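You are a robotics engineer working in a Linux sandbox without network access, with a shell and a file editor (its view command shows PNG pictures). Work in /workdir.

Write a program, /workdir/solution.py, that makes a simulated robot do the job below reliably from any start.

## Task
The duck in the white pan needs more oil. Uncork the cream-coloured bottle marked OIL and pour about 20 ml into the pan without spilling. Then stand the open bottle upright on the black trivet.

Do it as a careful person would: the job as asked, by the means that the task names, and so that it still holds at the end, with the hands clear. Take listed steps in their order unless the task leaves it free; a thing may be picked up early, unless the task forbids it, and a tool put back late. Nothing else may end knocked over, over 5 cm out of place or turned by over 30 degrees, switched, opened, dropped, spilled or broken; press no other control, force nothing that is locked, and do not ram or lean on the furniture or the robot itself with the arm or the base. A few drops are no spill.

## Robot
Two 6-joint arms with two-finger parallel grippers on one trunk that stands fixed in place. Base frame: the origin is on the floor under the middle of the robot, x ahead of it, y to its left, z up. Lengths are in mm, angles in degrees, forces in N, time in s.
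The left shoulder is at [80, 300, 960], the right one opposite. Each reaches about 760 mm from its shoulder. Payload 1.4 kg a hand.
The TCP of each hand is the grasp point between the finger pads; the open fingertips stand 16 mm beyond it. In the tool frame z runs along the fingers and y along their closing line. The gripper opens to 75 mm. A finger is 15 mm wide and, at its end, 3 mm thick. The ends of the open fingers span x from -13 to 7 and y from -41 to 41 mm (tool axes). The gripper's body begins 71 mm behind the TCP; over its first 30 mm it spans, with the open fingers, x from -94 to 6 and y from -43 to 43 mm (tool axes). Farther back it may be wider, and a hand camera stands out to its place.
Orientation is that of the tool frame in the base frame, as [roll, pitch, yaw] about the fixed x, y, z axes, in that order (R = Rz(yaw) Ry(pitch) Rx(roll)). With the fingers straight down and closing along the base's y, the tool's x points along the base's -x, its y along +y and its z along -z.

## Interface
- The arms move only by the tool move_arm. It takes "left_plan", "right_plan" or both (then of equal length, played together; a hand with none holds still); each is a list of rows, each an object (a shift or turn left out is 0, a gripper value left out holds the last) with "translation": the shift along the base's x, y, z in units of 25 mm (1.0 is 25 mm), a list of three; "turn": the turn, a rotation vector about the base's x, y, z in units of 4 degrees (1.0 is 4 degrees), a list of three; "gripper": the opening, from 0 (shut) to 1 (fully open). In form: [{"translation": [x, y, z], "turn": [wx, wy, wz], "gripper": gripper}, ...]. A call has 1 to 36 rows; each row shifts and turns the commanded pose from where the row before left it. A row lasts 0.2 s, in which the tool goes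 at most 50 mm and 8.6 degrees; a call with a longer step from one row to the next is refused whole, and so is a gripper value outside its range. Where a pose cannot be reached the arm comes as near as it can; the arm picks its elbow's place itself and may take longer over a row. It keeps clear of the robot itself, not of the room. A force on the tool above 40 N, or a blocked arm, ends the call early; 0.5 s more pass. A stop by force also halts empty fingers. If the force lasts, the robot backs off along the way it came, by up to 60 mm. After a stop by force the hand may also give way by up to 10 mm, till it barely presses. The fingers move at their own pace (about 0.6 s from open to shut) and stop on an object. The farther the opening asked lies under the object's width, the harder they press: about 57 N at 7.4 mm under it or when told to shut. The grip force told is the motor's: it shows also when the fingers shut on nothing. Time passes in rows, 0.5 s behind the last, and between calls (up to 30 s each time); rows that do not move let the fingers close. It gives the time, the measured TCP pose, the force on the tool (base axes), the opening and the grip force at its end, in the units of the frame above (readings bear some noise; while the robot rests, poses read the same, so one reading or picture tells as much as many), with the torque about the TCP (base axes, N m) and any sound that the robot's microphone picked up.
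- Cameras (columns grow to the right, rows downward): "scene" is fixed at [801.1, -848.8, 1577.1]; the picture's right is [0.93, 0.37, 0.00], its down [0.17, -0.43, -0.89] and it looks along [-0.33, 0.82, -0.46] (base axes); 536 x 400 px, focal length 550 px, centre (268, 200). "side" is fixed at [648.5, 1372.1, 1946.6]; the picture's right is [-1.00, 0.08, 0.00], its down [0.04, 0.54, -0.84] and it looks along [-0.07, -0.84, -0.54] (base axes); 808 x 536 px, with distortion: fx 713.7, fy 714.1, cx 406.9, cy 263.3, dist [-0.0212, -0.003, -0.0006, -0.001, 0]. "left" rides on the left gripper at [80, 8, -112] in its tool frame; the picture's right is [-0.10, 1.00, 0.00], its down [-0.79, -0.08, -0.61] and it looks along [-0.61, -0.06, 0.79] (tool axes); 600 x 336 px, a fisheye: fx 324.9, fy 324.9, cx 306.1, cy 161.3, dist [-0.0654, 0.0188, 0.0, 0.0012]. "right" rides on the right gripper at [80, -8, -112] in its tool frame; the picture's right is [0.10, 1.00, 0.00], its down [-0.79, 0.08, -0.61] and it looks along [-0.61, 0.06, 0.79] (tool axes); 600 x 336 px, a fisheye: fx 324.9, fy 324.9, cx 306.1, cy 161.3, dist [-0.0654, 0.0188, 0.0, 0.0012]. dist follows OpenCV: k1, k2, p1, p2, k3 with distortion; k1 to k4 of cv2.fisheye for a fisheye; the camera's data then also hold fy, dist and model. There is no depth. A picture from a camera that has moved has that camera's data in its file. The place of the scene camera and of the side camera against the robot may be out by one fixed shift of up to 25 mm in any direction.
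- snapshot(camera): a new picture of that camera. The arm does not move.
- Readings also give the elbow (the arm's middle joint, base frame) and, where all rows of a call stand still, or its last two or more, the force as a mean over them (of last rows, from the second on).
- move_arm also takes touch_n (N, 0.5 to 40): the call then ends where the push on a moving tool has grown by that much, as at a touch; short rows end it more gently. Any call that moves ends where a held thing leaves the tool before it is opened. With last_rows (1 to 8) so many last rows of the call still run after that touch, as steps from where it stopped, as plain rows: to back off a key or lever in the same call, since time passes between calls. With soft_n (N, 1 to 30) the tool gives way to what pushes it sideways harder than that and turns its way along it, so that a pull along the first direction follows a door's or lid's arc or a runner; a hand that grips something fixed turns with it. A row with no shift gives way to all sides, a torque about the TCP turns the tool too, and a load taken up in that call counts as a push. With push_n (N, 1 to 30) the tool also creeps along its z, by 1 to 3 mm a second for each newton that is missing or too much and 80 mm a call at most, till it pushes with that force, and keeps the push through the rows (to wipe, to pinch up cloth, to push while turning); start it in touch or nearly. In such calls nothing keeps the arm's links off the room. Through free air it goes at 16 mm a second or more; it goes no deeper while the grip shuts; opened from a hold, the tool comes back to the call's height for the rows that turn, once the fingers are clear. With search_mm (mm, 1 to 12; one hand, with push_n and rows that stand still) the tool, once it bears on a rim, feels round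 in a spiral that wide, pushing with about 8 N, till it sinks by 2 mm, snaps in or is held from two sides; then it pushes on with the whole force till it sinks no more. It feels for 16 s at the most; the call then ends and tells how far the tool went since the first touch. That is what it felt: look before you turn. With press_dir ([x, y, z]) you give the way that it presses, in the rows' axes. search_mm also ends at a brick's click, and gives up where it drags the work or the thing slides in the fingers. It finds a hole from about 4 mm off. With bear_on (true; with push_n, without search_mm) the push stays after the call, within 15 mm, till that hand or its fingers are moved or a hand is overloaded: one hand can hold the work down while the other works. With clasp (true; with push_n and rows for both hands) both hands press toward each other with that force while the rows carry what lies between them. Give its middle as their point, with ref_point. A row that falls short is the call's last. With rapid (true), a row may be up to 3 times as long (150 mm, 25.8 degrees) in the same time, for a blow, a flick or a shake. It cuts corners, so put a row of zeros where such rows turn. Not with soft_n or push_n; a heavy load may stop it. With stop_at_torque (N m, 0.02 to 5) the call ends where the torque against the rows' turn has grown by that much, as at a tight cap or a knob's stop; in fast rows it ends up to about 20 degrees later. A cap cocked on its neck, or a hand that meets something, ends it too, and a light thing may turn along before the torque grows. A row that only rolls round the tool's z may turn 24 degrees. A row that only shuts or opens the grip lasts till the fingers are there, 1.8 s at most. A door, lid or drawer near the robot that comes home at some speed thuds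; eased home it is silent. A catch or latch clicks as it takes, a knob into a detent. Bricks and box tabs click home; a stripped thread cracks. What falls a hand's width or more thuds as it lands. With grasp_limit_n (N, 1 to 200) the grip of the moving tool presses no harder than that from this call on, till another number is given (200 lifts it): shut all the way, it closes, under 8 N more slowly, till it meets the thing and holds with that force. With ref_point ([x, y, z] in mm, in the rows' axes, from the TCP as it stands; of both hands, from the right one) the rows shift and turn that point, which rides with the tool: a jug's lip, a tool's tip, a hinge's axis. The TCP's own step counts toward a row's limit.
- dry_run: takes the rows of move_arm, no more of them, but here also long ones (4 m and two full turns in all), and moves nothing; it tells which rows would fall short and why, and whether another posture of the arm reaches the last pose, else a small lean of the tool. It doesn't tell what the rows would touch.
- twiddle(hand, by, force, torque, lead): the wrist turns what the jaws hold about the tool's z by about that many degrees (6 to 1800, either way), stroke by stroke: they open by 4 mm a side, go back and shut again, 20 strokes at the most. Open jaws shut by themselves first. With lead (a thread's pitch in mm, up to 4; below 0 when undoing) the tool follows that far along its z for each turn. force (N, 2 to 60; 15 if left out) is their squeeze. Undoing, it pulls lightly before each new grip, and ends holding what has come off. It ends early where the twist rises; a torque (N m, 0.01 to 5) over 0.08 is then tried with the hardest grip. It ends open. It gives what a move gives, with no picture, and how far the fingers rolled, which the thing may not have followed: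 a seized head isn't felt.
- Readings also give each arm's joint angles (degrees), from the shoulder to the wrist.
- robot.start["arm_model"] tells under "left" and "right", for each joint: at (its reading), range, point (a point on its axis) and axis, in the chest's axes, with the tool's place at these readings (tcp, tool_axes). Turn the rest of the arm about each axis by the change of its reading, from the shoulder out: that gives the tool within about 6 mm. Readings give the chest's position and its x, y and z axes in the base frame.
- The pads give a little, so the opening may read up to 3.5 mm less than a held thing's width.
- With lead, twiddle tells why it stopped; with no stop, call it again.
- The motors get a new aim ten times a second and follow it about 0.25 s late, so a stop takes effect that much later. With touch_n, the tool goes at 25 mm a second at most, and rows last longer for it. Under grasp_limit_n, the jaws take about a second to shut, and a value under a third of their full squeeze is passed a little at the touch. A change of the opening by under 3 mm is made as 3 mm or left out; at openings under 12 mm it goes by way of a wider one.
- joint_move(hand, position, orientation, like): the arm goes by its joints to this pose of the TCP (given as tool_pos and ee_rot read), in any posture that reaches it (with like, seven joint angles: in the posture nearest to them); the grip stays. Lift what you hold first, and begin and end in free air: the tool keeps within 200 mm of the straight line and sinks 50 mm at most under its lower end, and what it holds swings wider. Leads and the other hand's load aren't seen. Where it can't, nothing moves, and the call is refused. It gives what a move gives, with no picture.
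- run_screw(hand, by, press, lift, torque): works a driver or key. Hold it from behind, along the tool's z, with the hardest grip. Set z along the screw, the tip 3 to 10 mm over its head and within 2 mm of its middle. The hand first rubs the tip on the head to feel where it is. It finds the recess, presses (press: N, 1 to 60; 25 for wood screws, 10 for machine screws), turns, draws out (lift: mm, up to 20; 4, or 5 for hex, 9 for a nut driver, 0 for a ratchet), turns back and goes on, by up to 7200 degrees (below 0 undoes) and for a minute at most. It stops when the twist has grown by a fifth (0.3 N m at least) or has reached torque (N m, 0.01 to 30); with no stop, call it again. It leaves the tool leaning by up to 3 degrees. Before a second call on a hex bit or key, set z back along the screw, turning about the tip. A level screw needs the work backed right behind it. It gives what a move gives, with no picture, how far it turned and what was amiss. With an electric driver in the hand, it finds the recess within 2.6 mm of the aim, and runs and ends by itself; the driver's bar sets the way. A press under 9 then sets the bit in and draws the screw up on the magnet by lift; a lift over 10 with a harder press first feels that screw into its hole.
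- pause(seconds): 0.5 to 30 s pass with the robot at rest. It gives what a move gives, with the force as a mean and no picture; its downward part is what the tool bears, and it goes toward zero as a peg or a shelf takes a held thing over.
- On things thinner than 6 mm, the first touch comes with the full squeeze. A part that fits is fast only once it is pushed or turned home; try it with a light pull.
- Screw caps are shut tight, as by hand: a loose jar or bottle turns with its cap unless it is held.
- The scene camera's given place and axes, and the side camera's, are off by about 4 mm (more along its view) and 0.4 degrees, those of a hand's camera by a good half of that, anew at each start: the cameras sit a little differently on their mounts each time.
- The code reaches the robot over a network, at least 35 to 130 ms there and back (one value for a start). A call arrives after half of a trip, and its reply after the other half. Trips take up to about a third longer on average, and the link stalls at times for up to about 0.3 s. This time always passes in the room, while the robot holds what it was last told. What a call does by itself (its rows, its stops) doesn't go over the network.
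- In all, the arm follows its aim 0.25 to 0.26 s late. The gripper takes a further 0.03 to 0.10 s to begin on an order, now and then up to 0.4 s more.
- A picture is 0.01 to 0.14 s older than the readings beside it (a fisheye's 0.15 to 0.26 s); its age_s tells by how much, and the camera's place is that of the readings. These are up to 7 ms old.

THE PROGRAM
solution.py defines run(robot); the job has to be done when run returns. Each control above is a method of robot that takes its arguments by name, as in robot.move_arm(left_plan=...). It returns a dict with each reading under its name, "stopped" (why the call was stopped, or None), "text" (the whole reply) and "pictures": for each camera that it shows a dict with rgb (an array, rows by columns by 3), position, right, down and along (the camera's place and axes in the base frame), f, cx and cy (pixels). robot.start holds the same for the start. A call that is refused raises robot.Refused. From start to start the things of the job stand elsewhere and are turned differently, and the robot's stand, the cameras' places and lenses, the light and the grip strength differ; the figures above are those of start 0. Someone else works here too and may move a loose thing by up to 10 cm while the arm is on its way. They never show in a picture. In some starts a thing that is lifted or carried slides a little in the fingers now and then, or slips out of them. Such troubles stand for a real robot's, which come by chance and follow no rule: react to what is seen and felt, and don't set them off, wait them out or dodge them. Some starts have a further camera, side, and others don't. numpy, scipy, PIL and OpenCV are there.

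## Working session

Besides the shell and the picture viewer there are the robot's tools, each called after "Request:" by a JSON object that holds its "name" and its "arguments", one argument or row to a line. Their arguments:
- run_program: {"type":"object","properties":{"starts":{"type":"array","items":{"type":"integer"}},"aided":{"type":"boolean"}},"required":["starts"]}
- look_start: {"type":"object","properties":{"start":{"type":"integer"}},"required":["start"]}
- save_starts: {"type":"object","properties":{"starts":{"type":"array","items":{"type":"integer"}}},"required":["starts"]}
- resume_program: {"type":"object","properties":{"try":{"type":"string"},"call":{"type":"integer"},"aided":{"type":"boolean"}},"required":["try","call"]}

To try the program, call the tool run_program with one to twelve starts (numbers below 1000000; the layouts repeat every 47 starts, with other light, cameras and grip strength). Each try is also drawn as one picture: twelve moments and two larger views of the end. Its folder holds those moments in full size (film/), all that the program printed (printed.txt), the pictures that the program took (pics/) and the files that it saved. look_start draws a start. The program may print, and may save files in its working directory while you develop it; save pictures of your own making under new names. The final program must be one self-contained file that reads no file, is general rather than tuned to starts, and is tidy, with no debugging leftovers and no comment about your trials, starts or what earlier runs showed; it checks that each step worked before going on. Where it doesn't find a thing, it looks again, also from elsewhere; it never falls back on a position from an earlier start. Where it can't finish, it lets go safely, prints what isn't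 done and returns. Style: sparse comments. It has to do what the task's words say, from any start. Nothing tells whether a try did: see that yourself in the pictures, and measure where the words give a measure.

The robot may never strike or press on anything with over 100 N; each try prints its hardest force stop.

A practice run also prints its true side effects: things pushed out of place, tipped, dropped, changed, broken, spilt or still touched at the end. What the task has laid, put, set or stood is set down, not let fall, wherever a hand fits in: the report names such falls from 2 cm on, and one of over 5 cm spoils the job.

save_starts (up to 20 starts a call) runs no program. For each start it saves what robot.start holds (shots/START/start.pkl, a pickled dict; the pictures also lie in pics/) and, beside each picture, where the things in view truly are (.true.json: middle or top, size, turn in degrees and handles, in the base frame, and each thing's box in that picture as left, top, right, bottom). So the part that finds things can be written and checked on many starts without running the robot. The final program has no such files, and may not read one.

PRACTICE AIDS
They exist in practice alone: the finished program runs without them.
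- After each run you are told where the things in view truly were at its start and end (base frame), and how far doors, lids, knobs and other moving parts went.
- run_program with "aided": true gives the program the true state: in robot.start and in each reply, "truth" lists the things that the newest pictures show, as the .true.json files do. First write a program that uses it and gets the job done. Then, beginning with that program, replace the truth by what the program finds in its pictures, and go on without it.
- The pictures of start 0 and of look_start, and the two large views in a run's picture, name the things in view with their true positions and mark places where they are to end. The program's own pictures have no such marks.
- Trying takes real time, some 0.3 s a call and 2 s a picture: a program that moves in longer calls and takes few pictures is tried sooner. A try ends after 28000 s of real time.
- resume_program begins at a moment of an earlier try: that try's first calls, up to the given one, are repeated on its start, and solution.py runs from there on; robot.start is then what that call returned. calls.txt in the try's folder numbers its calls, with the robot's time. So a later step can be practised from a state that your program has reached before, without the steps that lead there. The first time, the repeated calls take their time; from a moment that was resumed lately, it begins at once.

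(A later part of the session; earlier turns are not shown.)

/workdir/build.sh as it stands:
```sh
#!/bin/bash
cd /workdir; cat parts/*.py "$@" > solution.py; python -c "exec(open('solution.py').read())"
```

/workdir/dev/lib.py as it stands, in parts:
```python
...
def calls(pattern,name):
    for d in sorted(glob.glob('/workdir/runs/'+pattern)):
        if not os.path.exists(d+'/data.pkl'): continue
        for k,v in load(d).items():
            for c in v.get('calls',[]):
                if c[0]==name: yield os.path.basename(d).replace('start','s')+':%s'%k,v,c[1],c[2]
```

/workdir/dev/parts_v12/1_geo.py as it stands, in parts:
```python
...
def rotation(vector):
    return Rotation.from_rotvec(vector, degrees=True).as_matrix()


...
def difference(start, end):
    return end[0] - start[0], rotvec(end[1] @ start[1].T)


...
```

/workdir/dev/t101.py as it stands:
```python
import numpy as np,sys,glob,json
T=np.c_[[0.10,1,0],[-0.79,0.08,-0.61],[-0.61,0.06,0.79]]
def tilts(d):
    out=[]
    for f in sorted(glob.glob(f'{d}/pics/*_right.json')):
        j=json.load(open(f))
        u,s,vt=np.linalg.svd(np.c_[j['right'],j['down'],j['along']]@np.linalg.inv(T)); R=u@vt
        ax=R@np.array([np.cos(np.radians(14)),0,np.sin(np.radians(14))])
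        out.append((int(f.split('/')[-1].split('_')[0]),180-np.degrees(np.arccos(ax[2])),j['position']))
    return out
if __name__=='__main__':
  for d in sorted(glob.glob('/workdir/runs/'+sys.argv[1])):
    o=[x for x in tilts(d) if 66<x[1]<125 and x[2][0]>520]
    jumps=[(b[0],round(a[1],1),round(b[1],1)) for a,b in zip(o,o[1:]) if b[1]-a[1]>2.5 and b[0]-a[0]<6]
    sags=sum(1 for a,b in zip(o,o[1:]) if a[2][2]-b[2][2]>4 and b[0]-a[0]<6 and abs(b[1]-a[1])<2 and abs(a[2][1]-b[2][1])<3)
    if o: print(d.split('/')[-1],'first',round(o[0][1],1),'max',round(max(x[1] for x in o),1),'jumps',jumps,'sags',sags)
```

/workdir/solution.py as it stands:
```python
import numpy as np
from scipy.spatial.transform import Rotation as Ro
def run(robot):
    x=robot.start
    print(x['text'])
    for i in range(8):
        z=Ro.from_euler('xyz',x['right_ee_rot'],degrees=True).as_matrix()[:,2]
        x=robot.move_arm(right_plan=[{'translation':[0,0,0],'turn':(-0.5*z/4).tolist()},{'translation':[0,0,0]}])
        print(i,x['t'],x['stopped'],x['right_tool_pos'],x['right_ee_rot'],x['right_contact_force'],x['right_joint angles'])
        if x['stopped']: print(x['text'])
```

Request:
{"name": "resume_program", "arguments": {
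  "try": "110_start1207",
  "call": 349
}}

```text
start 1207: the program ran to its end; ended at 254 s after 8 calls; force stops 0; side effects: oil tipped; oil is still touched; picture: runs/111_start1207/film.png
truly, at the start (base frame, mm): oil bottle middle [437.0, -170.0, 976.0], turned -99.0 degrees; shallow casserole pan middle [770.0, -160.0, 934.0], turned -90.0 degrees; trivet top [459.0, 35.0, 918.0], turned 96.0 degrees; trivet middle [459.0, 35.0, 909.0], turned 96.0 degrees; cork stopper middle [437.0, -170.0, 1055.0], turned -99.0 degrees; top drawer unit drawer middle [640.0, 300.0, 777.0], slid to 0.0 (shut 0.0, open 635.0); steel mixing bowl middle [715.0, 350.0, 950.0], turned -90.0 degrees; right zone key middle [624.0, -300.0, 905.0], slid to -0.0 (shut 0.0, open 2.0); middle zone key middle [624.0, -245.0, 905.0], slid to -0.0 (shut 0.0, open 2.0)
truly, at the end (base frame, mm): oil bottle middle [760.0, -232.0, 1014.0], turned 6.0 degrees; shallow casserole pan middle [770.0, -160.0, 934.0], turned -90.0 degrees; trivet top [459.0, 35.0, 918.0], turned 96.0 degrees; duck piece middle [760.0, -249.0, 925.0], turned -90.0 degrees; duck piece middle [761.0, -220.0, 918.0], turned -90.0 degrees; duck piece middle [728.0, -244.0, 922.0], turned -90.0 degrees; duck piece middle [765.0, -192.0, 922.0], turned -90.0 degrees; duck piece middle [788.0, -205.0, 924.0], turned -90.0 degrees; duck piece middle [704.0, -220.0, 920.0], turned -90.0 degrees; duck piece middle [704.0, -258.0, 924.0], turned -90.0 degrees; duck piece middle [792.0, -250.0, 919.0], turned -90.0 degrees; duck piece middle [806.0, -218.0, 923.0], turned -90.0 degrees; duck piece middle [774.0, -274.0, 924.0], turned -90.0 degrees; duck piece middle [720.0, -268.0, 921.0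], turned -90.0 degrees; duck piece middle [690.0, -204.0, 923.0], turned -90.0 degrees; duck piece middle [803.0, -265.0, 924.0], turned -90.0 degrees
truly, parts that move: top drawer unit drawer slides from 0 (shut) to 635 (open) mm: 0 at the start, 0 to 0 on the way, 0 at the end; right zone key slides from 0 (shut) to 2 (open) mm: -0 at the start, -0 to -0 on the way, -0 at the end; middle zone key slides from 0 (shut) to 2 (open) mm: -0 at the start, -0 to -0 on the way, -0 at the end; left zone key slides from 0 (shut) to 2 (open) mm: -0 at the start, -0 to -0 on the way, -0 at the end; plus key slides from 0 (shut) to 2 (open) mm: -0 at the start, -0 to -0 on the way, -0 at the end; minus key slides from 0 (shut) to 2 (open) mm: -0 at the start, -0 to -0 on the way, -0 at the end; hob power key slides from 0 (shut) to 2 (open) mm: -0 at the start, -0 to -0 on the way, -0 at the end
t: 245.9
left_tool_pos: [300.3, 176.1, 1114.3]
left_ee_rot: [-179.9, 32.5, 152.6]
left_contact_force: [0.2, 0.7, 0.4]
left_wrist_torque: [-0.01, 0.02, 0.0]
left_finger_gap: 74.9
left_grasp_force: 0.0
left_joint angles: [27.2, -13.4, 0.0, 87.8, 73.2, 89.8, -0.2]
left_elbow: [22.8, 319.0, 1216.8]
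right_tool_pos: [738.3, -221.7, 1061.3]
right_ee_rot: [-105.7, -0.6, -84.7]
right_contact_force: [0.4, 1.2, -1.1]
right_wrist_torque: [0.03, -0.01, -0.02]
right_finger_gap: 48.5
right_grasp_force: 52.3
right_joint angles: [11.8, 44.1, 0.0, 65.1, -3.4, 96.4, -88.9]
right_elbow: [258.9, -258.0, 1150.1]
right joints allow a turn about the tool's z of: [200.0, -20.0]
chest position: [0.2, -0.1, 960.0]
chest axes: [[1.0, 0.0, -0.0001], [0.0, 1.0, 0.0], [0.0001, 0.0, 1.0]]
stops so far: 5
stopped in row 2 (right hand): the arm was blocked; the commanded pose is now the measured one
0 246.9 None [738.3, -221.3, 1060.8] [-105.7, -0.8, -84.6] [-1.6, 0.2, -0.9] [11.9, 44.1, 0.0, 65.1, -3.4, 96.4, -89.0]
1 247.9 None [737.8, -221.3, 1056.3] [-106.3, -1.2, -84.2] [5.5, 2.0, -0.7] [11.8, 44.1, 0.0, 65.7, -3.4, 96.0, -89.5]
2 248.9 None [738.0, -221.2, 1053.7] [-106.5, -1.6, -84.0] [1.9, 0.1, -1.4] [11.8, 44.2, 0.0, 66.0, -3.6, 96.0, -89.9]
3 249.9 None [738.0, -221.3, 1053.7] [-106.5, -2.0, -83.9] [-2.2, -0.5, -1.7] [11.8, 44.2, 0.0, 66.1, -3.7, 96.0, -90.3]
4 250.9 None [738.1, -221.4, 1054.0] [-106.5, -2.4, -83.8] [-1.4, 1.0, -1.1] [11.8, 44.2, 0.0, 66.1, -3.7, 96.0, -90.7]
5 251.9 None [738.1, -221.3, 1054.4] [-106.5, -3.0, -83.6] [1.6, 0.5, 0.0] [11.8, 44.2, 0.0, 66.1, -3.6, 96.0, -91.3]
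6 252.9 None [738.2, -221.4, 1054.5] [-106.6, -3.4, -83.5] [-0.8, 0.6, -1.8] [11.8, 44.2, 0.0, 66.1, -3.7, 96.0, -91.7]
7 253.9 None [738.2, -221.3, 1054.0] [-106.7, -4.0, -83.3] [-0.5, -0.9, -0.8] [11.8, 44.2, 0.0, 66.2, -3.7, 96.0, -92.3]
```

```bash
cd /workdir; cp dev/p_dump.py solution.py; sed -n 205,235p runs/110_start1207/calls.txt | tr '\n' ';'; sed -n 100,156p parts/1_geo.py
```

```text
205 193.9 s snapshot;206 194.1 s snapshot;207 195.3 s move_arm;208 195.4 s snapshot;209 195.6 s snapshot;210 195.7 s snapshot;211 195.9 s snapshot;212 196.0 s snapshot;213 197.7 s move_arm;214 198.9 s move_arm;215 200.5 s pause;216 200.6 s snapshot;217 200.8 s snapshot;218 200.9 s snapshot;219 201.1 s snapshot;220 201.2 s snapshot;221 202.4 s move_arm;222 202.5 s snapshot;223 202.7 s snapshot;224 202.8 s snapshot;225 203.0 s snapshot;226 203.1 s snapshot;227 204.3 s move_arm;228 204.4 s snapshot;229 204.6 s snapshot;230 204.7 s snapshot;231 204.9 s snapshot;232 205.0 s snapshot;233 206.2 s move_arm;234 206.3 s snapshot;235 206.5 s snapshot;class Chain:
    """Kinematics of one arm."""

    JOINTS = [0, 1, 3, 4, 5, 6]
    STIFFNESS = np.array([80.0, 80.0, 80.0, 10.0, 10.0, 10.0])  # N m / rad

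    def __init__(self, start, hand):
        model, chest = start["arm_model"][hand], np.array(start["chest position"])
        self.zero = np.array(model["at"])[self.JOINTS]
        self.limits = np.array(model["range"])[self.JOINTS]
        self.points = np.array(model["point"])[self.JOINTS] + chest
        self.axes = unit(np.array(model["axis"])[self.JOINTS])
        self.tool = (np.array(model["tcp"]) + chest,
                     Rotation.from_matrix(np.array(model["tool_axes"]).T).as_matrix())
        self.shoulder = self.points[0]

    def forward(self, q):
        """The tool pose and the Jacobian (shift rows, then turn rows, per radian)."""
        link, points, axes = (np.zeros(3), np.eye(3)), [], []
        for point, axis, angle in zip(self.points, self.axes, q - self.zero):
            points.append(link[0] + link[1] @ point)
            axes.append(link[1] @ axis)
            turn = rotation(axis * angle)
            link = compose(link, (point - turn @ point, turn))
        tool = compose(link, self.tool)
        return tool, np.vstack([np.cross(axes, tool[0] - points).T, np.transpose(axes)])

    def solve(self, pose):
        """Joint angles for a pose, or None."""
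        q, scale = np.array([0.0, 20, 110, 0, 90, 0]), np.array([1, 1, 1, 200, 200, 200.0])
        for _ in range(30):
            (p, axes), jacobian = self.forward(q)
            error = scale * np.r_[pose[0] - p, np.radians(rotvec(pose[1] @ axes.T))]
            if np.linalg.norm(error) < 0.5:
                return q
            jacobian = scale[:, None] * jacobian
            step = np.degrees(np.linalg.solve(jacobian.T @ jacobian + 25 * np.eye(6), jacobian.T @ error))
            q = np.clip(q + step * min(1, 20 / np.abs(step).max()), *self.limits.T)
        return None

    def margin(self, *poses):
        """Degrees left to the nearest joint limit, straight elbow or folded wrist; below 0 if out of reach."""
        least = 90.0
        for pose in poses:
            q = self.solve(pose)
            if q is None:
                return -1.0
            least = min(least, *(q - self.limits[:, 0]), *(self.limits[:, 1] - q), q[2] - 32, 80 - abs(q[4] - 90))
        return least

    def strain(self, q, force):
        """As a function of n, the command with which the soft joints put out n times this force at the TCP."""
        give = np.degrees(self.forward(q)[1][:3].T @ force / 1000 / self.STIFFNESS)
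        return lambda n: self.forward(q + n * give)[0]
```

Request:
{"name": "resume_program", "arguments": {
  "try": "110_start1207",
  "call": 483
}}

```text
start 1207: the program ran to its end; ended at 338 s after 10 calls; force stops 0; side effects: spilled 45 ml or g; oil is still touched; something was spilt; picture: runs/112_start1207/film.png
truly, at the start (base frame, mm): oil bottle middle [437.0, -170.0, 976.0], turned -99.0 degrees; shallow casserole pan middle [770.0, -160.0, 934.0], turned -90.0 degrees; trivet top [459.0, 35.0, 918.0], turned 96.0 degrees; trivet middle [459.0, 35.0, 909.0], turned 96.0 degrees; cork stopper middle [437.0, -170.0, 1055.0], turned -99.0 degrees; top drawer unit drawer middle [640.0, 300.0, 777.0], slid to 0.0 (shut 0.0, open 635.0); steel mixing bowl middle [715.0, 350.0, 950.0], turned -90.0 degrees; right zone key middle [624.0, -300.0, 905.0], slid to -0.0 (shut 0.0, open 2.0); middle zone key middle [624.0, -245.0, 905.0], slid to -0.0 (shut 0.0, open 2.0)
truly, at the end (base frame, mm): oil bottle middle [505.0, -225.0, 1081.0], turned -87.0 degrees; shallow casserole pan middle [770.0, -160.0, 934.0], turned -90.0 degrees; trivet top [459.0, 35.0, 918.0], turned 96.0 degrees; middle zone key middle [624.0, -245.0, 905.0], slid to -0.0 (shut 0.0, open 2.0); left zone key middle [624.0, -190.0, 905.0], slid to -0.0 (shut 0.0, open 2.0); right zone key middle [624.0, -300.0, 905.0], slid to -0.0 (shut 0.0, open 2.0); plus key middle [624.0, -125.0, 905.0], slid to -0.0 (shut 0.0, open 2.0); duck piece middle [678.0, -184.0, 925.0], turned -124.0 degrees; duck piece middle [688.0, -240.0, 924.0], turned 47.0 degrees; duck piece middle [686.0, -146.0, 927.0], turned -66.0 degrees; duck piece middle [699.0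, -207.0, 917.0], turned -154.0 degrees; minus key middle [624.0, -85.0, 905.0], slid to -0.0 (shut 0.0, open 2.0); duck piece middle [669.0, -97.0, 924.0], turned -101.0 degrees; duck piece middle [709.0, -170.0, 925.0], turned 94.0 degrees; cork stopper middle [480.0, 240.0, 913.0], turned 83.0 degrees; duck piece middle [726.0, -225.0, 921.0], turned 120.0 degrees
truly, parts that move: top drawer unit drawer slides from 0 (shut) to 635 (open) mm: 0 at the start, 0 to 0 on the way, 0 at the end; right zone key slides from 0 (shut) to 2 (open) mm: -0 at the start, -0 to -0 on the way, -0 at the end; middle zone key slides from 0 (shut) to 2 (open) mm: -0 at the start, -0 to -0 on the way, -0 at the end; left zone key slides from 0 (shut) to 2 (open) mm: -0 at the start, -0 to -0 on the way, -0 at the end; plus key slides from 0 (shut) to 2 (open) mm: -0 at the start, -0 to -0 on the way, -0 at the end; minus key slides from 0 (shut) to 2 (open) mm: -0 at the start, -0 to -0 on the way, -0 at the end
48.5 [ 496.7 -226.5 1017.7]
```

Request:
{"name": "resume_program", "arguments": {
  "try": "110_start1207",
  "call": 69
}}

```text
start 1207: the program ran to its end; ended at 122 s after 10 calls; force stops 0; side effects: spilled 71 ml or g; oil is still touched; something was spilt; picture: runs/113_start1207/film.png
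truly, at the start (base frame, mm): oil bottle middle [437.0, -170.0, 976.0], turned -99.0 degrees; shallow casserole pan middle [770.0, -160.0, 934.0], turned -90.0 degrees; trivet top [459.0, 35.0, 918.0], turned 96.0 degrees; trivet middle [459.0, 35.0, 909.0], turned 96.0 degrees; cork stopper middle [437.0, -170.0, 1055.0], turned -99.0 degrees; top drawer unit drawer middle [640.0, 300.0, 777.0], slid to 0.0 (shut 0.0, open 635.0); steel mixing bowl middle [715.0, 350.0, 950.0], turned -90.0 degrees; right zone key middle [624.0, -300.0, 905.0], slid to -0.0 (shut 0.0, open 2.0); middle zone key middle [624.0, -245.0, 905.0], slid to -0.0 (shut 0.0, open 2.0)
truly, at the end (base frame, mm): oil bottle middle [512.0, -228.0, 1068.0], turned -90.0 degrees; shallow casserole pan middle [770.0, -160.0, 934.0], turned -90.0 degrees; trivet top [459.0, 35.0, 918.0], turned 96.0 degrees; middle zone key middle [624.0, -245.0, 905.0], slid to -0.0 (shut 0.0, open 2.0); left zone key middle [624.0, -190.0, 905.0], slid to -0.0 (shut 0.0, open 2.0); right zone key middle [624.0, -300.0, 905.0], slid to -0.0 (shut 0.0, open 2.0); duck piece middle [665.0, -186.0, 921.0], turned -90.0 degrees; duck piece middle [680.0, -240.0, 921.0], turned -90.0 degrees; plus key middle [624.0, -125.0, 905.0], slid to -0.0 (shut 0.0, open 2.0); duck piece middle [690.0, -204.0, 923.0], turned -90.0 degrees; duck piece middle [685.0, -157.0, 919.0], turned -90.0 degrees; duck piece middle [704.0, -258.0, 924.0], turned -90.0 degrees; duck piece middle [704.0, -220.0, 920.0], turned -90.0 degrees; minus key middle [624.0, -85.0, 905.0], slid to -0.0 (shut 0.0, open 2.0); duck piece middle [668.0, -96.0, 924.0], turned -90.0 degrees; duck piece middle [709.0, -173.0, 918.0], turned -90.0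 degrees
truly, parts that move: top drawer unit drawer slides from 0 (shut) to 635 (open) mm: 0 at the start, 0 to 0 on the way, 0 at the end; right zone key slides from 0 (shut) to 2 (open) mm: -0 at the start, -0 to -0 on the way, -0 at the end; middle zone key slides from 0 (shut) to 2 (open) mm: -0 at the start, -0 to -0 on the way, -0 at the end; left zone key slides from 0 (shut) to 2 (open) mm: -0 at the start, -0 to -0 on the way, -0 at the end; plus key slides from 0 (shut) to 2 (open) mm: -0 at the start, -0 to -0 on the way, -0 at the end; minus key slides from 0 (shut) to 2 (open) mm: -0 at the start, -0 to -0 on the way, -0 at the end; hob power key slides from 0 (shut) to 2 (open) mm: -0 at the start, -0 to -0 on the way, -0 at the end
48.4 [ 500.1 -228.8 1013.8]
```

```bash
cd /workdir; ./build.sh; cmp solution.py dev/solution_110.py && echo restored; grep -l "blocked" runs/*/log.txt | wc -l; ls runs/*/log.txt | wc -l; for f in $(grep -l blocked runs/0[7-9]*/log.txt runs/1*/log.txt); do echo "== $f $(grep -c blocked $f)"; done | tail -40; python dev/t101.py '10[0-9]*' | awk '$NF>0' | cut -c1-220
```

```text
restored
12
182
100_start1016 first 70.2 max 89.6 jumps [(93, np.float64(70.2), np.float64(73.2)), (270, np.float64(85.6), np.float64(89.6))] sags 1
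100_start1019 first 69.8 max 99.0 jumps [(95, np.float64(69.8), np.float64(73.3)), (287, np.float64(83.6), np.float64(87.9)), (422, np.float64(94.5), np.float64(99.0))] sags 6
100_start1021 first 68.7 max 91.7 jumps [(101, np.float64(68.7), np.float64(71.7)), (321, np.float64(87.1), np.float64(91.7))] sags 1
100_start1023 first 68.7 max 91.2 jumps [(95, np.float64(68.7), np.float64(72.1)), (321, np.float64(87.8), np.float64(91.2))] sags 1
101_start1019 first 69.7 max 98.4 jumps [(98, np.float64(69.7), np.float64(73.1)), (254, np.float64(81.8), np.float64(86.0)), (296, np.float64(86.8), np.float64(91.0)), (352, np.float64(95.0), np.float64(98.4))] sags 4
101_start1021 first 68.5 max 91.7 jumps [(96, np.float64(68.5), np.float64(71.7)), (322, np.float64(87.2), np.float64(91.7))] sags 1
102_start1026 first 70.3 max 85.1 jumps [(100, np.float64(70.3), np.float64(73.4)), (214, np.float64(81.0), np.float64(85.1))] sags 1
103_start1039 first 66.1 max 84.2 jumps [(308, np.float64(79.8), np.float64(84.2))] sags 1
103_start1042 first 72.5 max 89.4 jumps [(102, np.float64(72.5), np.float64(75.6)), (255, np.float64(85.4), np.float64(89.4))] sags 1
104_start1112 first 69.4 max 90.0 jumps [(97, np.float64(69.4), np.float64(72.9)), (293, np.float64(86.3), np.float64(90.0))] sags 1grep: runs/1*/log.txt: No such file or directory
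```

```bash
cd /workdir; for f in $(grep -l blocked runs/*/log.txt); do echo "== $f $(grep -c blocked $f)"; grep -B3 -A1 -m2 blocked $f | cut -c1-230; done | head -120; ls runs | sed 's/_start.*//' | sort | uniq -c | tail -32 | tr '\n' ' '
```

```text
== runs/014_start0/log.txt 1
  45.1      right [ 400.9  -20.4 1115. ] head 86 pitch 28.8 gap 42.6 F [1.9, 1.3, 4.1] q [ 25.  12.  75.  52.  40. -41.]
  46.1      left [ 382.9   20.1 1212.5] head -72 pitch 23.1 gap 24.8 F [0.6, -1.9, -4.5] q [ 28.   5.  67.  49.  50. -16.]
  46.1      right [ 401.5  -20.5 1114.2] head 86 pitch 28.9 gap 42.6 F [3.7, 2.7, 7.8] q [ 25.  12.  75.  51.  40. -41.]
  47.6    ! stopped in row 2 (left hand): the arm was blocked; the commanded pose is now the measured one ['stopped in row 2 (left hand): the arm was blocked; the commanded pose is now the measured one']
  47.6      left [ 382.5   20.  1209.4] head -72 pitch 23.5 gap 24.8 F [-2.0, 0.1, -1.6] q [ 28.   5.  67.  49.  50. -16.]
== runs/014_start2/log.txt 1
  47.9      right [ 408.3  -21.1 1108. ] head 86 pitch 29.8 gap 48.6 F [0.6, 2.1, 9.4] q [ 25.  14.  74.  52.  40. -42.]
  49.1      left [ 411.3   13.4 1189.5] head -77 pitch 27.2 gap 24.6 F [-7.3, -1.4, -16.5] q [ 26.  18.  53.  59.  46. -16.]
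  49.1      right [ 409.   -21.  1107.2] head 86 pitch 29.7 gap 48.6 F [-0.4, 2.5, 11.5] q [ 25.  14.  74.  52.  40. -41.]
  50.8    ! stopped in row 3 (left hand): the arm was blocked; the commanded pose is now the measured one ['stopped in row 3 (left hand): the arm was blocked; the commanded pose is now the measured one']
  50.8      left [ 411.5   14.3 1184.7] head -77 pitch 28.2 gap 24.6 F [0.0, -0.5, -1.0] q [ 26.  18.  53.  59.  47. -16.]
== runs/014_start9/log.txt 1
  56.7      right [ 410.3  -23.5 1109.1] head 85 pitch 30.1 gap 48.2 F [-4.0, 1.8, 9.3] q [ 24.  14.  73.  53.  41. -41.]
  57.9      left [ 412.6    2.3 1181.7] head -73 pitch 26.3 gap 24.8 F [-11.0, 3.4, -25.9] q [ 28.  13.  62.  49.  51. -16.]
  57.9      right [ 413.3  -23.3 1108. ] head 85 pitch 30.1 gap 48.2 F [-0.7, 3.4, 13.4] q [ 24.  15.  73.  52.  41. -41.]
  59.4    ! stopped in row 2 (left hand): the arm was blocked; the commanded pose is now the measured one ['stopped in row 2 (left hand): the arm was blocked; the commanded pose is now the measured one']
  59.4      left [ 413.4    3.3 1174.1] head -73 pitch 27.7 gap 24.8 F [1.2, -0.8, -0.6] q [ 28.  14.  62.  50.  52. -16.]
== runs/015_start0/log.txt 1
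  48.6      right [ 400.7  -23.  1114.4] head 86 pitch 29.4 gap 42.8 F [-2.0, 2.2, 2.5] q [ 25.  12.  74.  52.  40. -41.]
  49.4      left [ 380.9   17.6 1211.3] head -71 pitch 22.3 gap 24.8 F [-1.6, -1.3, -10.0] q [ 28.   3.  70.  46.  51. -16.]
  49.4      right [ 401.1  -23.5 1114.1] head 86 pitch 29.5 gap 42.8 F [-0.6, 4.1, 5.5] q [ 25.  12.  74.  53.  40. -41.]
  51.0    ! stopped in row 1 (left hand): the arm was blocked; the commanded pose is now the measured one ['stopped in row 1 (left hand): the arm was blocked; the commanded pose is now the measured one']
  51.0      left [ 380.3   17.4 1208.6] head -71 pitch 22.8 gap 24.8 F [-2.9, 0.6, -4.2] q [ 28.   4.  70.  46.  51. -16.]
== runs/016_start0/log.txt 4
  57.0    ! stopped in row 1 (right hand): the arm was blocked; the commanded pose is now the measured one ['stopped in row 1 (right hand): the arm was blocked; the commanded pose is now the measured one']
  57.0 push ff step 19 stopped in row 1 (right hand): the arm was bl
  57.0     left lag before [-28.4  -0.2 -87.7] 92.0 [10.3 18.  -1.7] 21.0 F [0.3, 8.5, 15.6]
  57.0     right lag before [-11.8  32.7 107. ] 112.0 [ 15.8 -18.1  11.4] 27.0 F [0.9, -9.4, -15.2]
  74.5    ! stopped in row 1 (left hand): the arm was blocked (arm near the other arm); the commanded pose is now the measured one ['stopped in row 1 (left hand): the arm was blocked (arm near the other arm); the commanded pose is
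  74.5 push ff again step 21 stopped in row 1 (left hand): the arm was blo
== runs/019_start0/log.txt 2
  47.8 [1] {'soft_n': 30} None False
  47.8      left [6.2 1.5 2.3] [-0.1 -0.6  0.9] [-2.6, 0.1, -13.5] 24.8
  47.8      right [ 5.4 -3.2 -4.9] [-1.1 -0.3 -1.5] [-3.6, 2.2, 7.0] 42.8
  49.2    ! stopped in row 1 (left hand): the arm was blocked; the commanded pose is now the measured one ['stopped in row 1 (left hand): the arm was blocked; the commanded pose is now the measured one']
  49.2 [1] {'soft_n': 30} stopped in row 1 (left hand): the arm was blocked; the comma False
  49.2      left [ 5.2  1.6 -0.8] [ 0.1 -0.1  1.1] [-1.6, -0.4, -4.1] 24.8
== runs/029_start4/log.txt 1
  46.7      left [-0.4  1.5  3. ] [-0.   0.   0.2] [1.5, -1.6, 0.2] [0.19, 0.09, 0.02] 24.8
  46.7      right [-0.5 -3.3  0.6] [-0.8 -0.  -0.1] [-5.6, 0.9, -3.5] [0.08, 0.03, 0.02] 48.4
  46.7       [([430.0, -121.0, 1093.0], -172.0, 29), ([400.0, -98.0, 1162.0], -172.0, 29)]
  48.8    ! stopped in row 7 (left hand): the arm was blocked; the commanded pose is now the measured one ['stopped in row 7 (left hand): the arm was blocked; the commanded pose is now the measured one']
  48.8 30.0
== runs/036_start10/log.txt 2
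 202.0   flicker 118 t  tilt 84.5 [3, 1, 2, 1] true [783.0, -168.0, 1007.0] 81 read [ 772.3 -165.  1040.4]
 204.0      right 2/0 [ 759.1 -155.1 1043.3] head 13 pitch 14.8 gap 42.6 F [3.1, 1.8, -2.3] q [ 16.  53.  54.  -2.  93. -87.]
 204.0   flicker 123 t  tilt 85.1 [2, 2, 2, 1] true [783.0, -168.0, 1008.0] 82 read [ 772.3 -164.6 1041. ]
 206.4    ! stopped in row 2 (right hand): the arm was blocked; the commanded pose is now the measured one ['stopped in row 2 (right hand): the arm was blocked; the commanded pose is now the measured one']
 206.4      right 2/0 [ 757.1 -155.2 1031.4] head 13 pitch 17.0 gap 42.6 F [-1.0, -1.1, -0.4] q [ 16.  53.  54.  -0.  93. -87.]
--
 243.0   flicker 190 t  tilt 81.1 [2, 2, 2, 2] true [783.0, -165.0, 1013.0] 79 read [ 772.7 -162.8 1046.7]
 244.9      right 2/0 [ 756.9 -150.6 1050.1] head 13 pitch 14.5 gap 42.6 F [2.4, 0.6, -1.8] q [ 16.  53.  52.  -1.  94. -84.]
 244.9   flicker 195 t  tilt 81.4 [1, 1, 1, 1] true [783.0, -164.0, 1013.0] 79 read [ 772.8 -163.4 1046.9]
 247.3    ! stopped in row 2 (right hand): the arm was blocked; the commanded pose is now the measured one ['stopped in row 2 (right hand): the arm was blocked; the commanded pose is now the measured one']
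 247.3      right 2/0 [ 754.3 -149.7 1035.3] head 13 pitch 17.2 gap 42.6 F [-0.5, -0.9, -0.5] q [ 16.  53.  53.   2.  93. -84.]
== runs/041_start10/log.txt 1
 142.0   flicker 35 t  tilt 75.3 [2, 1, 2, 1] true [760.0, -172.0, 1022.0] 73 read [ 749.7 -167.9 1054.3]
 144.0      right 2/0 [ 737.9 -162.5 1056.3] head 11 pitch 14.6 gap 42.6 F [-5.1, -1.7, -5.2] q [ 16.  47.  60.  -2.  95. -76.] [-0.  1. 49.]
 144.0   flicker 40 t  tilt 75.4 [2, 1, 1, 2] true [760.0, -172.0, 1021.0] 73 read [ 749.3 -167.7 1053. ]
 146.6    ! stopped in row 2 (right hand): the arm was blocked; the commanded pose is now the measured one ['stopped in row 2 (right hand): the arm was blocked; the commanded pose is now the measured one']
 146.6      right 2/0 [ 734.7 -163.1 1038.5] head 12 pitch 18.0 gap 42.6 F [0.0, 0.0, -0.6] q [ 16.  47.  61.   0.  94. -75.] 
== runs/042_start10/log.txt 2
  97.4   flicker 20 t  tilt 76.9 [4, 3, 4, 3] true [759.0, -172.0, 1025.0] 75 read [ 747.8 -168.  1058. ]
  99.6      right 2/0 [ 738.2 -166.1 1060.8] head 11 pitch 13.9 gap 42.6 F [8.9, 1.8, -1.0] q [ 16.  46.  62.  -4.  95. -78.] [-1. -0. 48.]
  99.6   flicker 25 t  tilt 77.2 [3, 3, 3, 3] true [758.0, -172.0, 1026.0] 75 read [ 746.9 -168.5 1059.1]
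 102.1    ! stopped in row 2 (right hand): the arm was blocked; the commanded pose is now the measured one ['stopped in row 2 (right hand): the arm was blocked; the commanded pose is now the measured one']
 102.1      right 2/0 [ 734.5 -166.7 1039.5] head 11 pitch 17.7 gap 42.6 F [-0.1, 0.3, -1.5] q [ 16.  46.  62.  -1.  94. -78.] 
--
 161.8      right 2/0 [ 740.3 -164.  1042.8] head 13 pitch 15.8 gap 42.6 F [-0.1, 1.0, -2.9] q [ 16.  47.  65.  -6.  93. -93.] 
 161.8   flicker 175 t  tilt 90.2 [8, 16, 11, 12] true [760.0, -167.0, 1010.0] 88 read [ 749.2 -165.9 1041.8]
 161.8   flicker 180 t  tilt 90.2 [26, 25, 6, 31] true [760.0, -167.0, 1010.0] 88 read [ 749.2 -165.9 1041.8]
 165.2    ! stopped in row 2 (right hand): the arm was blocked; the commanded pose is now the measured one ['stopped in row 2 (right hand): the arm was blocked; the commanded pose is now the measured one']
 165.2      right 2/3 [ 736.6 -163.1 1020.9] head 13 pitch 19.5 gap 42.6 F [-1.2, -1.0, -2.0] q [ 16.  47.  66.  -4.  92. -95.] 
== runs/046_start10/log.txt 1
 150.9   flicker 100 t  tilt 83.8 [3, 3, 3, 3] true [772.0, -99.0, 1015.0] 82 read [ 759.5  -92.8 1048.6]
 152.8      right 2/0 [ 746.7  -87.2 1047.8] head 15 pitch 11.3 gap 42.6 F [7.6, 3.7, -0.8] q [ 22.  55.  52.  -5.  98. -84.] 
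 152.8   flicker 105 t  tilt 84.2 [3, 3, 4, 3] true [772.0, -99.0, 1012.0] 82 read [ 759.7  -93.8 1045.7]
 155.2    ! stopped in row 2 (right hand): the arm was blocked; the commanded pose is now the measured one ['stopped in row 2 (right hand): the arm was blocked; the commanded pose is now the measured one']
 155.2      right 2/0 [ 743.8  -88.  1027.9] head 15 pitch 14.9 gap 42.6 F [1.0, 0.7, -0.3] q [ 22.  55.  52.  -3.  98. -84.] 
== runs/050_start82/log.txt 1
 112.5   flicker 54 t  tilt 80.1 [2, 2, 1, 1] true [708.0, -106.0, 1043.0] 78 read [ 698.4 -102.  1072.2]
 114.3      right 2/0 [ 688.6 -100.  1072.6] head 15 pitch 10.0 gap 42.9 F [3.9, 1.7, -3.3] q [ 23.  38.  78. -15.  98. -82.] [-3. -0. 44.]
 114.3   flicker 59 t  tilt 80.8 [3, 1, 2, 3] true [708.0, -106.0, 1042.0] 78 read [ 698.3 -102.3 1071.3]
 116.5    ! stopped in row 2 (right hand): the arm was blocked; the commanded pose is now the measured one ['stopped in row 2 (right hand): the arm was blocked; the commanded pose is now the measured one']
 116.5      right 2/0 [ 685.6 -101.3 1050.7] head 16 pitch 14.1 gap 42.9 F [-1.5, -0.5, -1.9] q [ 23.  38.  78. -12.  98. -82.] 
      1 082       1 083       1 084       1 085       1 086       1 087       1 088       1 089       1 090       1 091       1 092       1 093       1 094       1 095       1 096       1 097       1 098       1 099      10 100      10 101      12 102      12 103      12 104      10 105      10 106      10 107      10 108      10 109      12 110       1 111       1 112       1 113 
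```

```bash
cd /workdir; cat > dev/t103.py <<'E'
import sys,glob,re
for d in sorted(glob.glob('/workdir/runs/'+sys.argv[1])):
    L=[l.split() for l in open(d+'/calls.txt') if l[0].isdigit()]
    k=[l[3] for l in L]
    n=[L[i][0] for i in range(3,len(k)) if k[i]=='pause' and k[i-1]=='move_arm' and k[i-2]=='move_arm']
    if n: print(d.split('/')[-1],int(d.split('start')[-1])%47,n)
E
python dev/t103.py '1[01][0-9]_*'; python dev/t103.py '09[0-9]_*'
```

```text
100_start1016 29 ['258']
100_start1017 30 ['277']
100_start1018 31 ['304']
100_start1019 32 ['117', '155', '169', '255', '287', '307', '406']
100_start1020 33 ['265']
100_start1021 34 ['309']
100_start1022 35 ['242']
100_start1023 36 ['310']
100_start1024 37 ['313']
100_start1025 38 ['276']
101_start1016 29 ['319']
101_start1017 30 ['314']
101_start1018 31 ['316']
101_start1019 32 ['191', '223', '237', '263', '338']
101_start1020 33 ['268']
101_start1021 34 ['310']
101_start1022 35 ['241']
101_start1023 36 ['306']
101_start1024 37 ['317']
101_start1025 38 ['332']
105_start1045 11 ['247']
105_start1046 12 ['241']
105_start1047 13 ['262']
105_start1048 14 ['253']
105_start1049 15 ['248']
105_start1050 16 ['285']
105_start1051 17 ['259']
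105_start1052 18 ['274']
105_start1053 19 ['256']
105_start1054 20 ['315']
106_start1045 11 ['104']
106_start1046 12 ['77']
106_start1047 13 ['73']
106_start1048 14 ['72']
106_start1049 15 ['74']
106_start1050 16 ['71']
106_start1051 17 ['66']
106_start1052 18 ['71']
106_start1053 19 ['71']
106_start1054 20 ['76']
107_start1045 11 ['103']
107_start1046 12 ['78']
107_start1047 13 ['86']
107_start1048 14 ['77']
107_start1049 15 ['73']
107_start1050 16 ['82']
107_start1051 17 ['75']
107_start1052 18 ['70']
107_start1053 19 ['76']
107_start1054 20 ['82']
108_start1045 11 ['251']
108_start1046 12 ['233']
108_start1047 13 ['263']
108_start1048 14 ['260']
108_start1049 15 ['240']
108_start1050 16 ['282']
108_start1051 17 ['257']
108_start1052 18 ['284']
108_start1053 19 ['292']
108_start1054 20 ['278']
109_start1045 11 ['268']
109_start1046 12 ['237']
109_start1047 13 ['279']
109_start1048 14 ['242']
109_start1049 15 ['263']
109_start1050 16 ['293']
109_start1051 17 ['263']
109_start1052 18 ['295']
109_start1053 19 ['280']
109_start1054 20 ['261']
110_start1207 32 ['215', '301', '351', '365', '385', '399', '449', '475']
111_start1207 32 ['215', '301']
112_start1207 32 ['215', '301', '351', '365', '385', '399', '449', '475', '491']
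113_start1207 32 ['77']
090_start1021 34 ['83']
091_start1021 34 ['307']
092_start1022 35 ['77']
093_start1022 35 ['241']
094_start1023 36 ['76']
095_start1023 36 ['300']
096_start1024 37 ['89']
097_start1024 37 ['313']
098_start1025 38 ['109']
099_start1025 38 ['351']
```

```bash
cd /workdir; cat > dev/lag.py <<'E'


# ---- development only: how far the right hand trails its command
np.set_printoptions(precision=1,suppress=True,linewidth=220)
class Spy:
    def __init__(s,r):
        s.r=r; s.start=r.start; s.Refused=r.Refused; s.on=False; s.last=s.cmd=s.pose(r.start); s.stops=0
    def pose(s,x): return np.array(x['right_tool_pos']),Rotation.from_euler('xyz',x['right_ee_rot'],degrees=True).as_matrix()
    def __getattr__(s,k):
        def f(**kw):
            x=getattr(s.r,k)(**kw)
            if k=='move_arm':
                rows=kw.get('right_plan',[]); p,R=s.cmd
                for r in rows: p=p+25*np.array(r.get('translation',[0,0,0])); R=rotation(4*np.array(r.get('turn',[0,0,0.])))@R
                s.cmd=(p,R); now=s.pose(x)
                if x['stopped']: print('  STOP',x['t'],x['stopped'],'lag before',*difference(s.last,s.cmd)); s.cmd=s.last; s.stops+=s.on
                if s.on and rows:
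                    d=difference(now,s.cmd); print(x['t'],len(rows),now[0],'lag',d[0],'%.0f'%np.linalg.norm(d[0]),d[1],'%.1f'%np.linalg.norm(d[1]),'q',np.array(x['right_joint angles']),'F',x['right_contact_force'])
                s.last=now
            return x
        return f
class Enough(Exception): pass
_tip=Job.tip_over_pan
def tip(self,slide):
    self.arms.robot.on=True; print('tip'); _tip(self,slide)
Job.tip_over_pan=tip
_roll=Job.roll
N=[0]
def roll(self,angle):
    N[0]+=1
    if N[0]>LIMIT or self.arms.robot.stops>2: raise Enough
    _roll(self,angle)
Job.roll=roll
LIMIT=12
_run=run
def run(robot):
    with suppress(Enough): _run(Spy(robot))
E
./build.sh dev/lag.py
```

```text
(no output)
```

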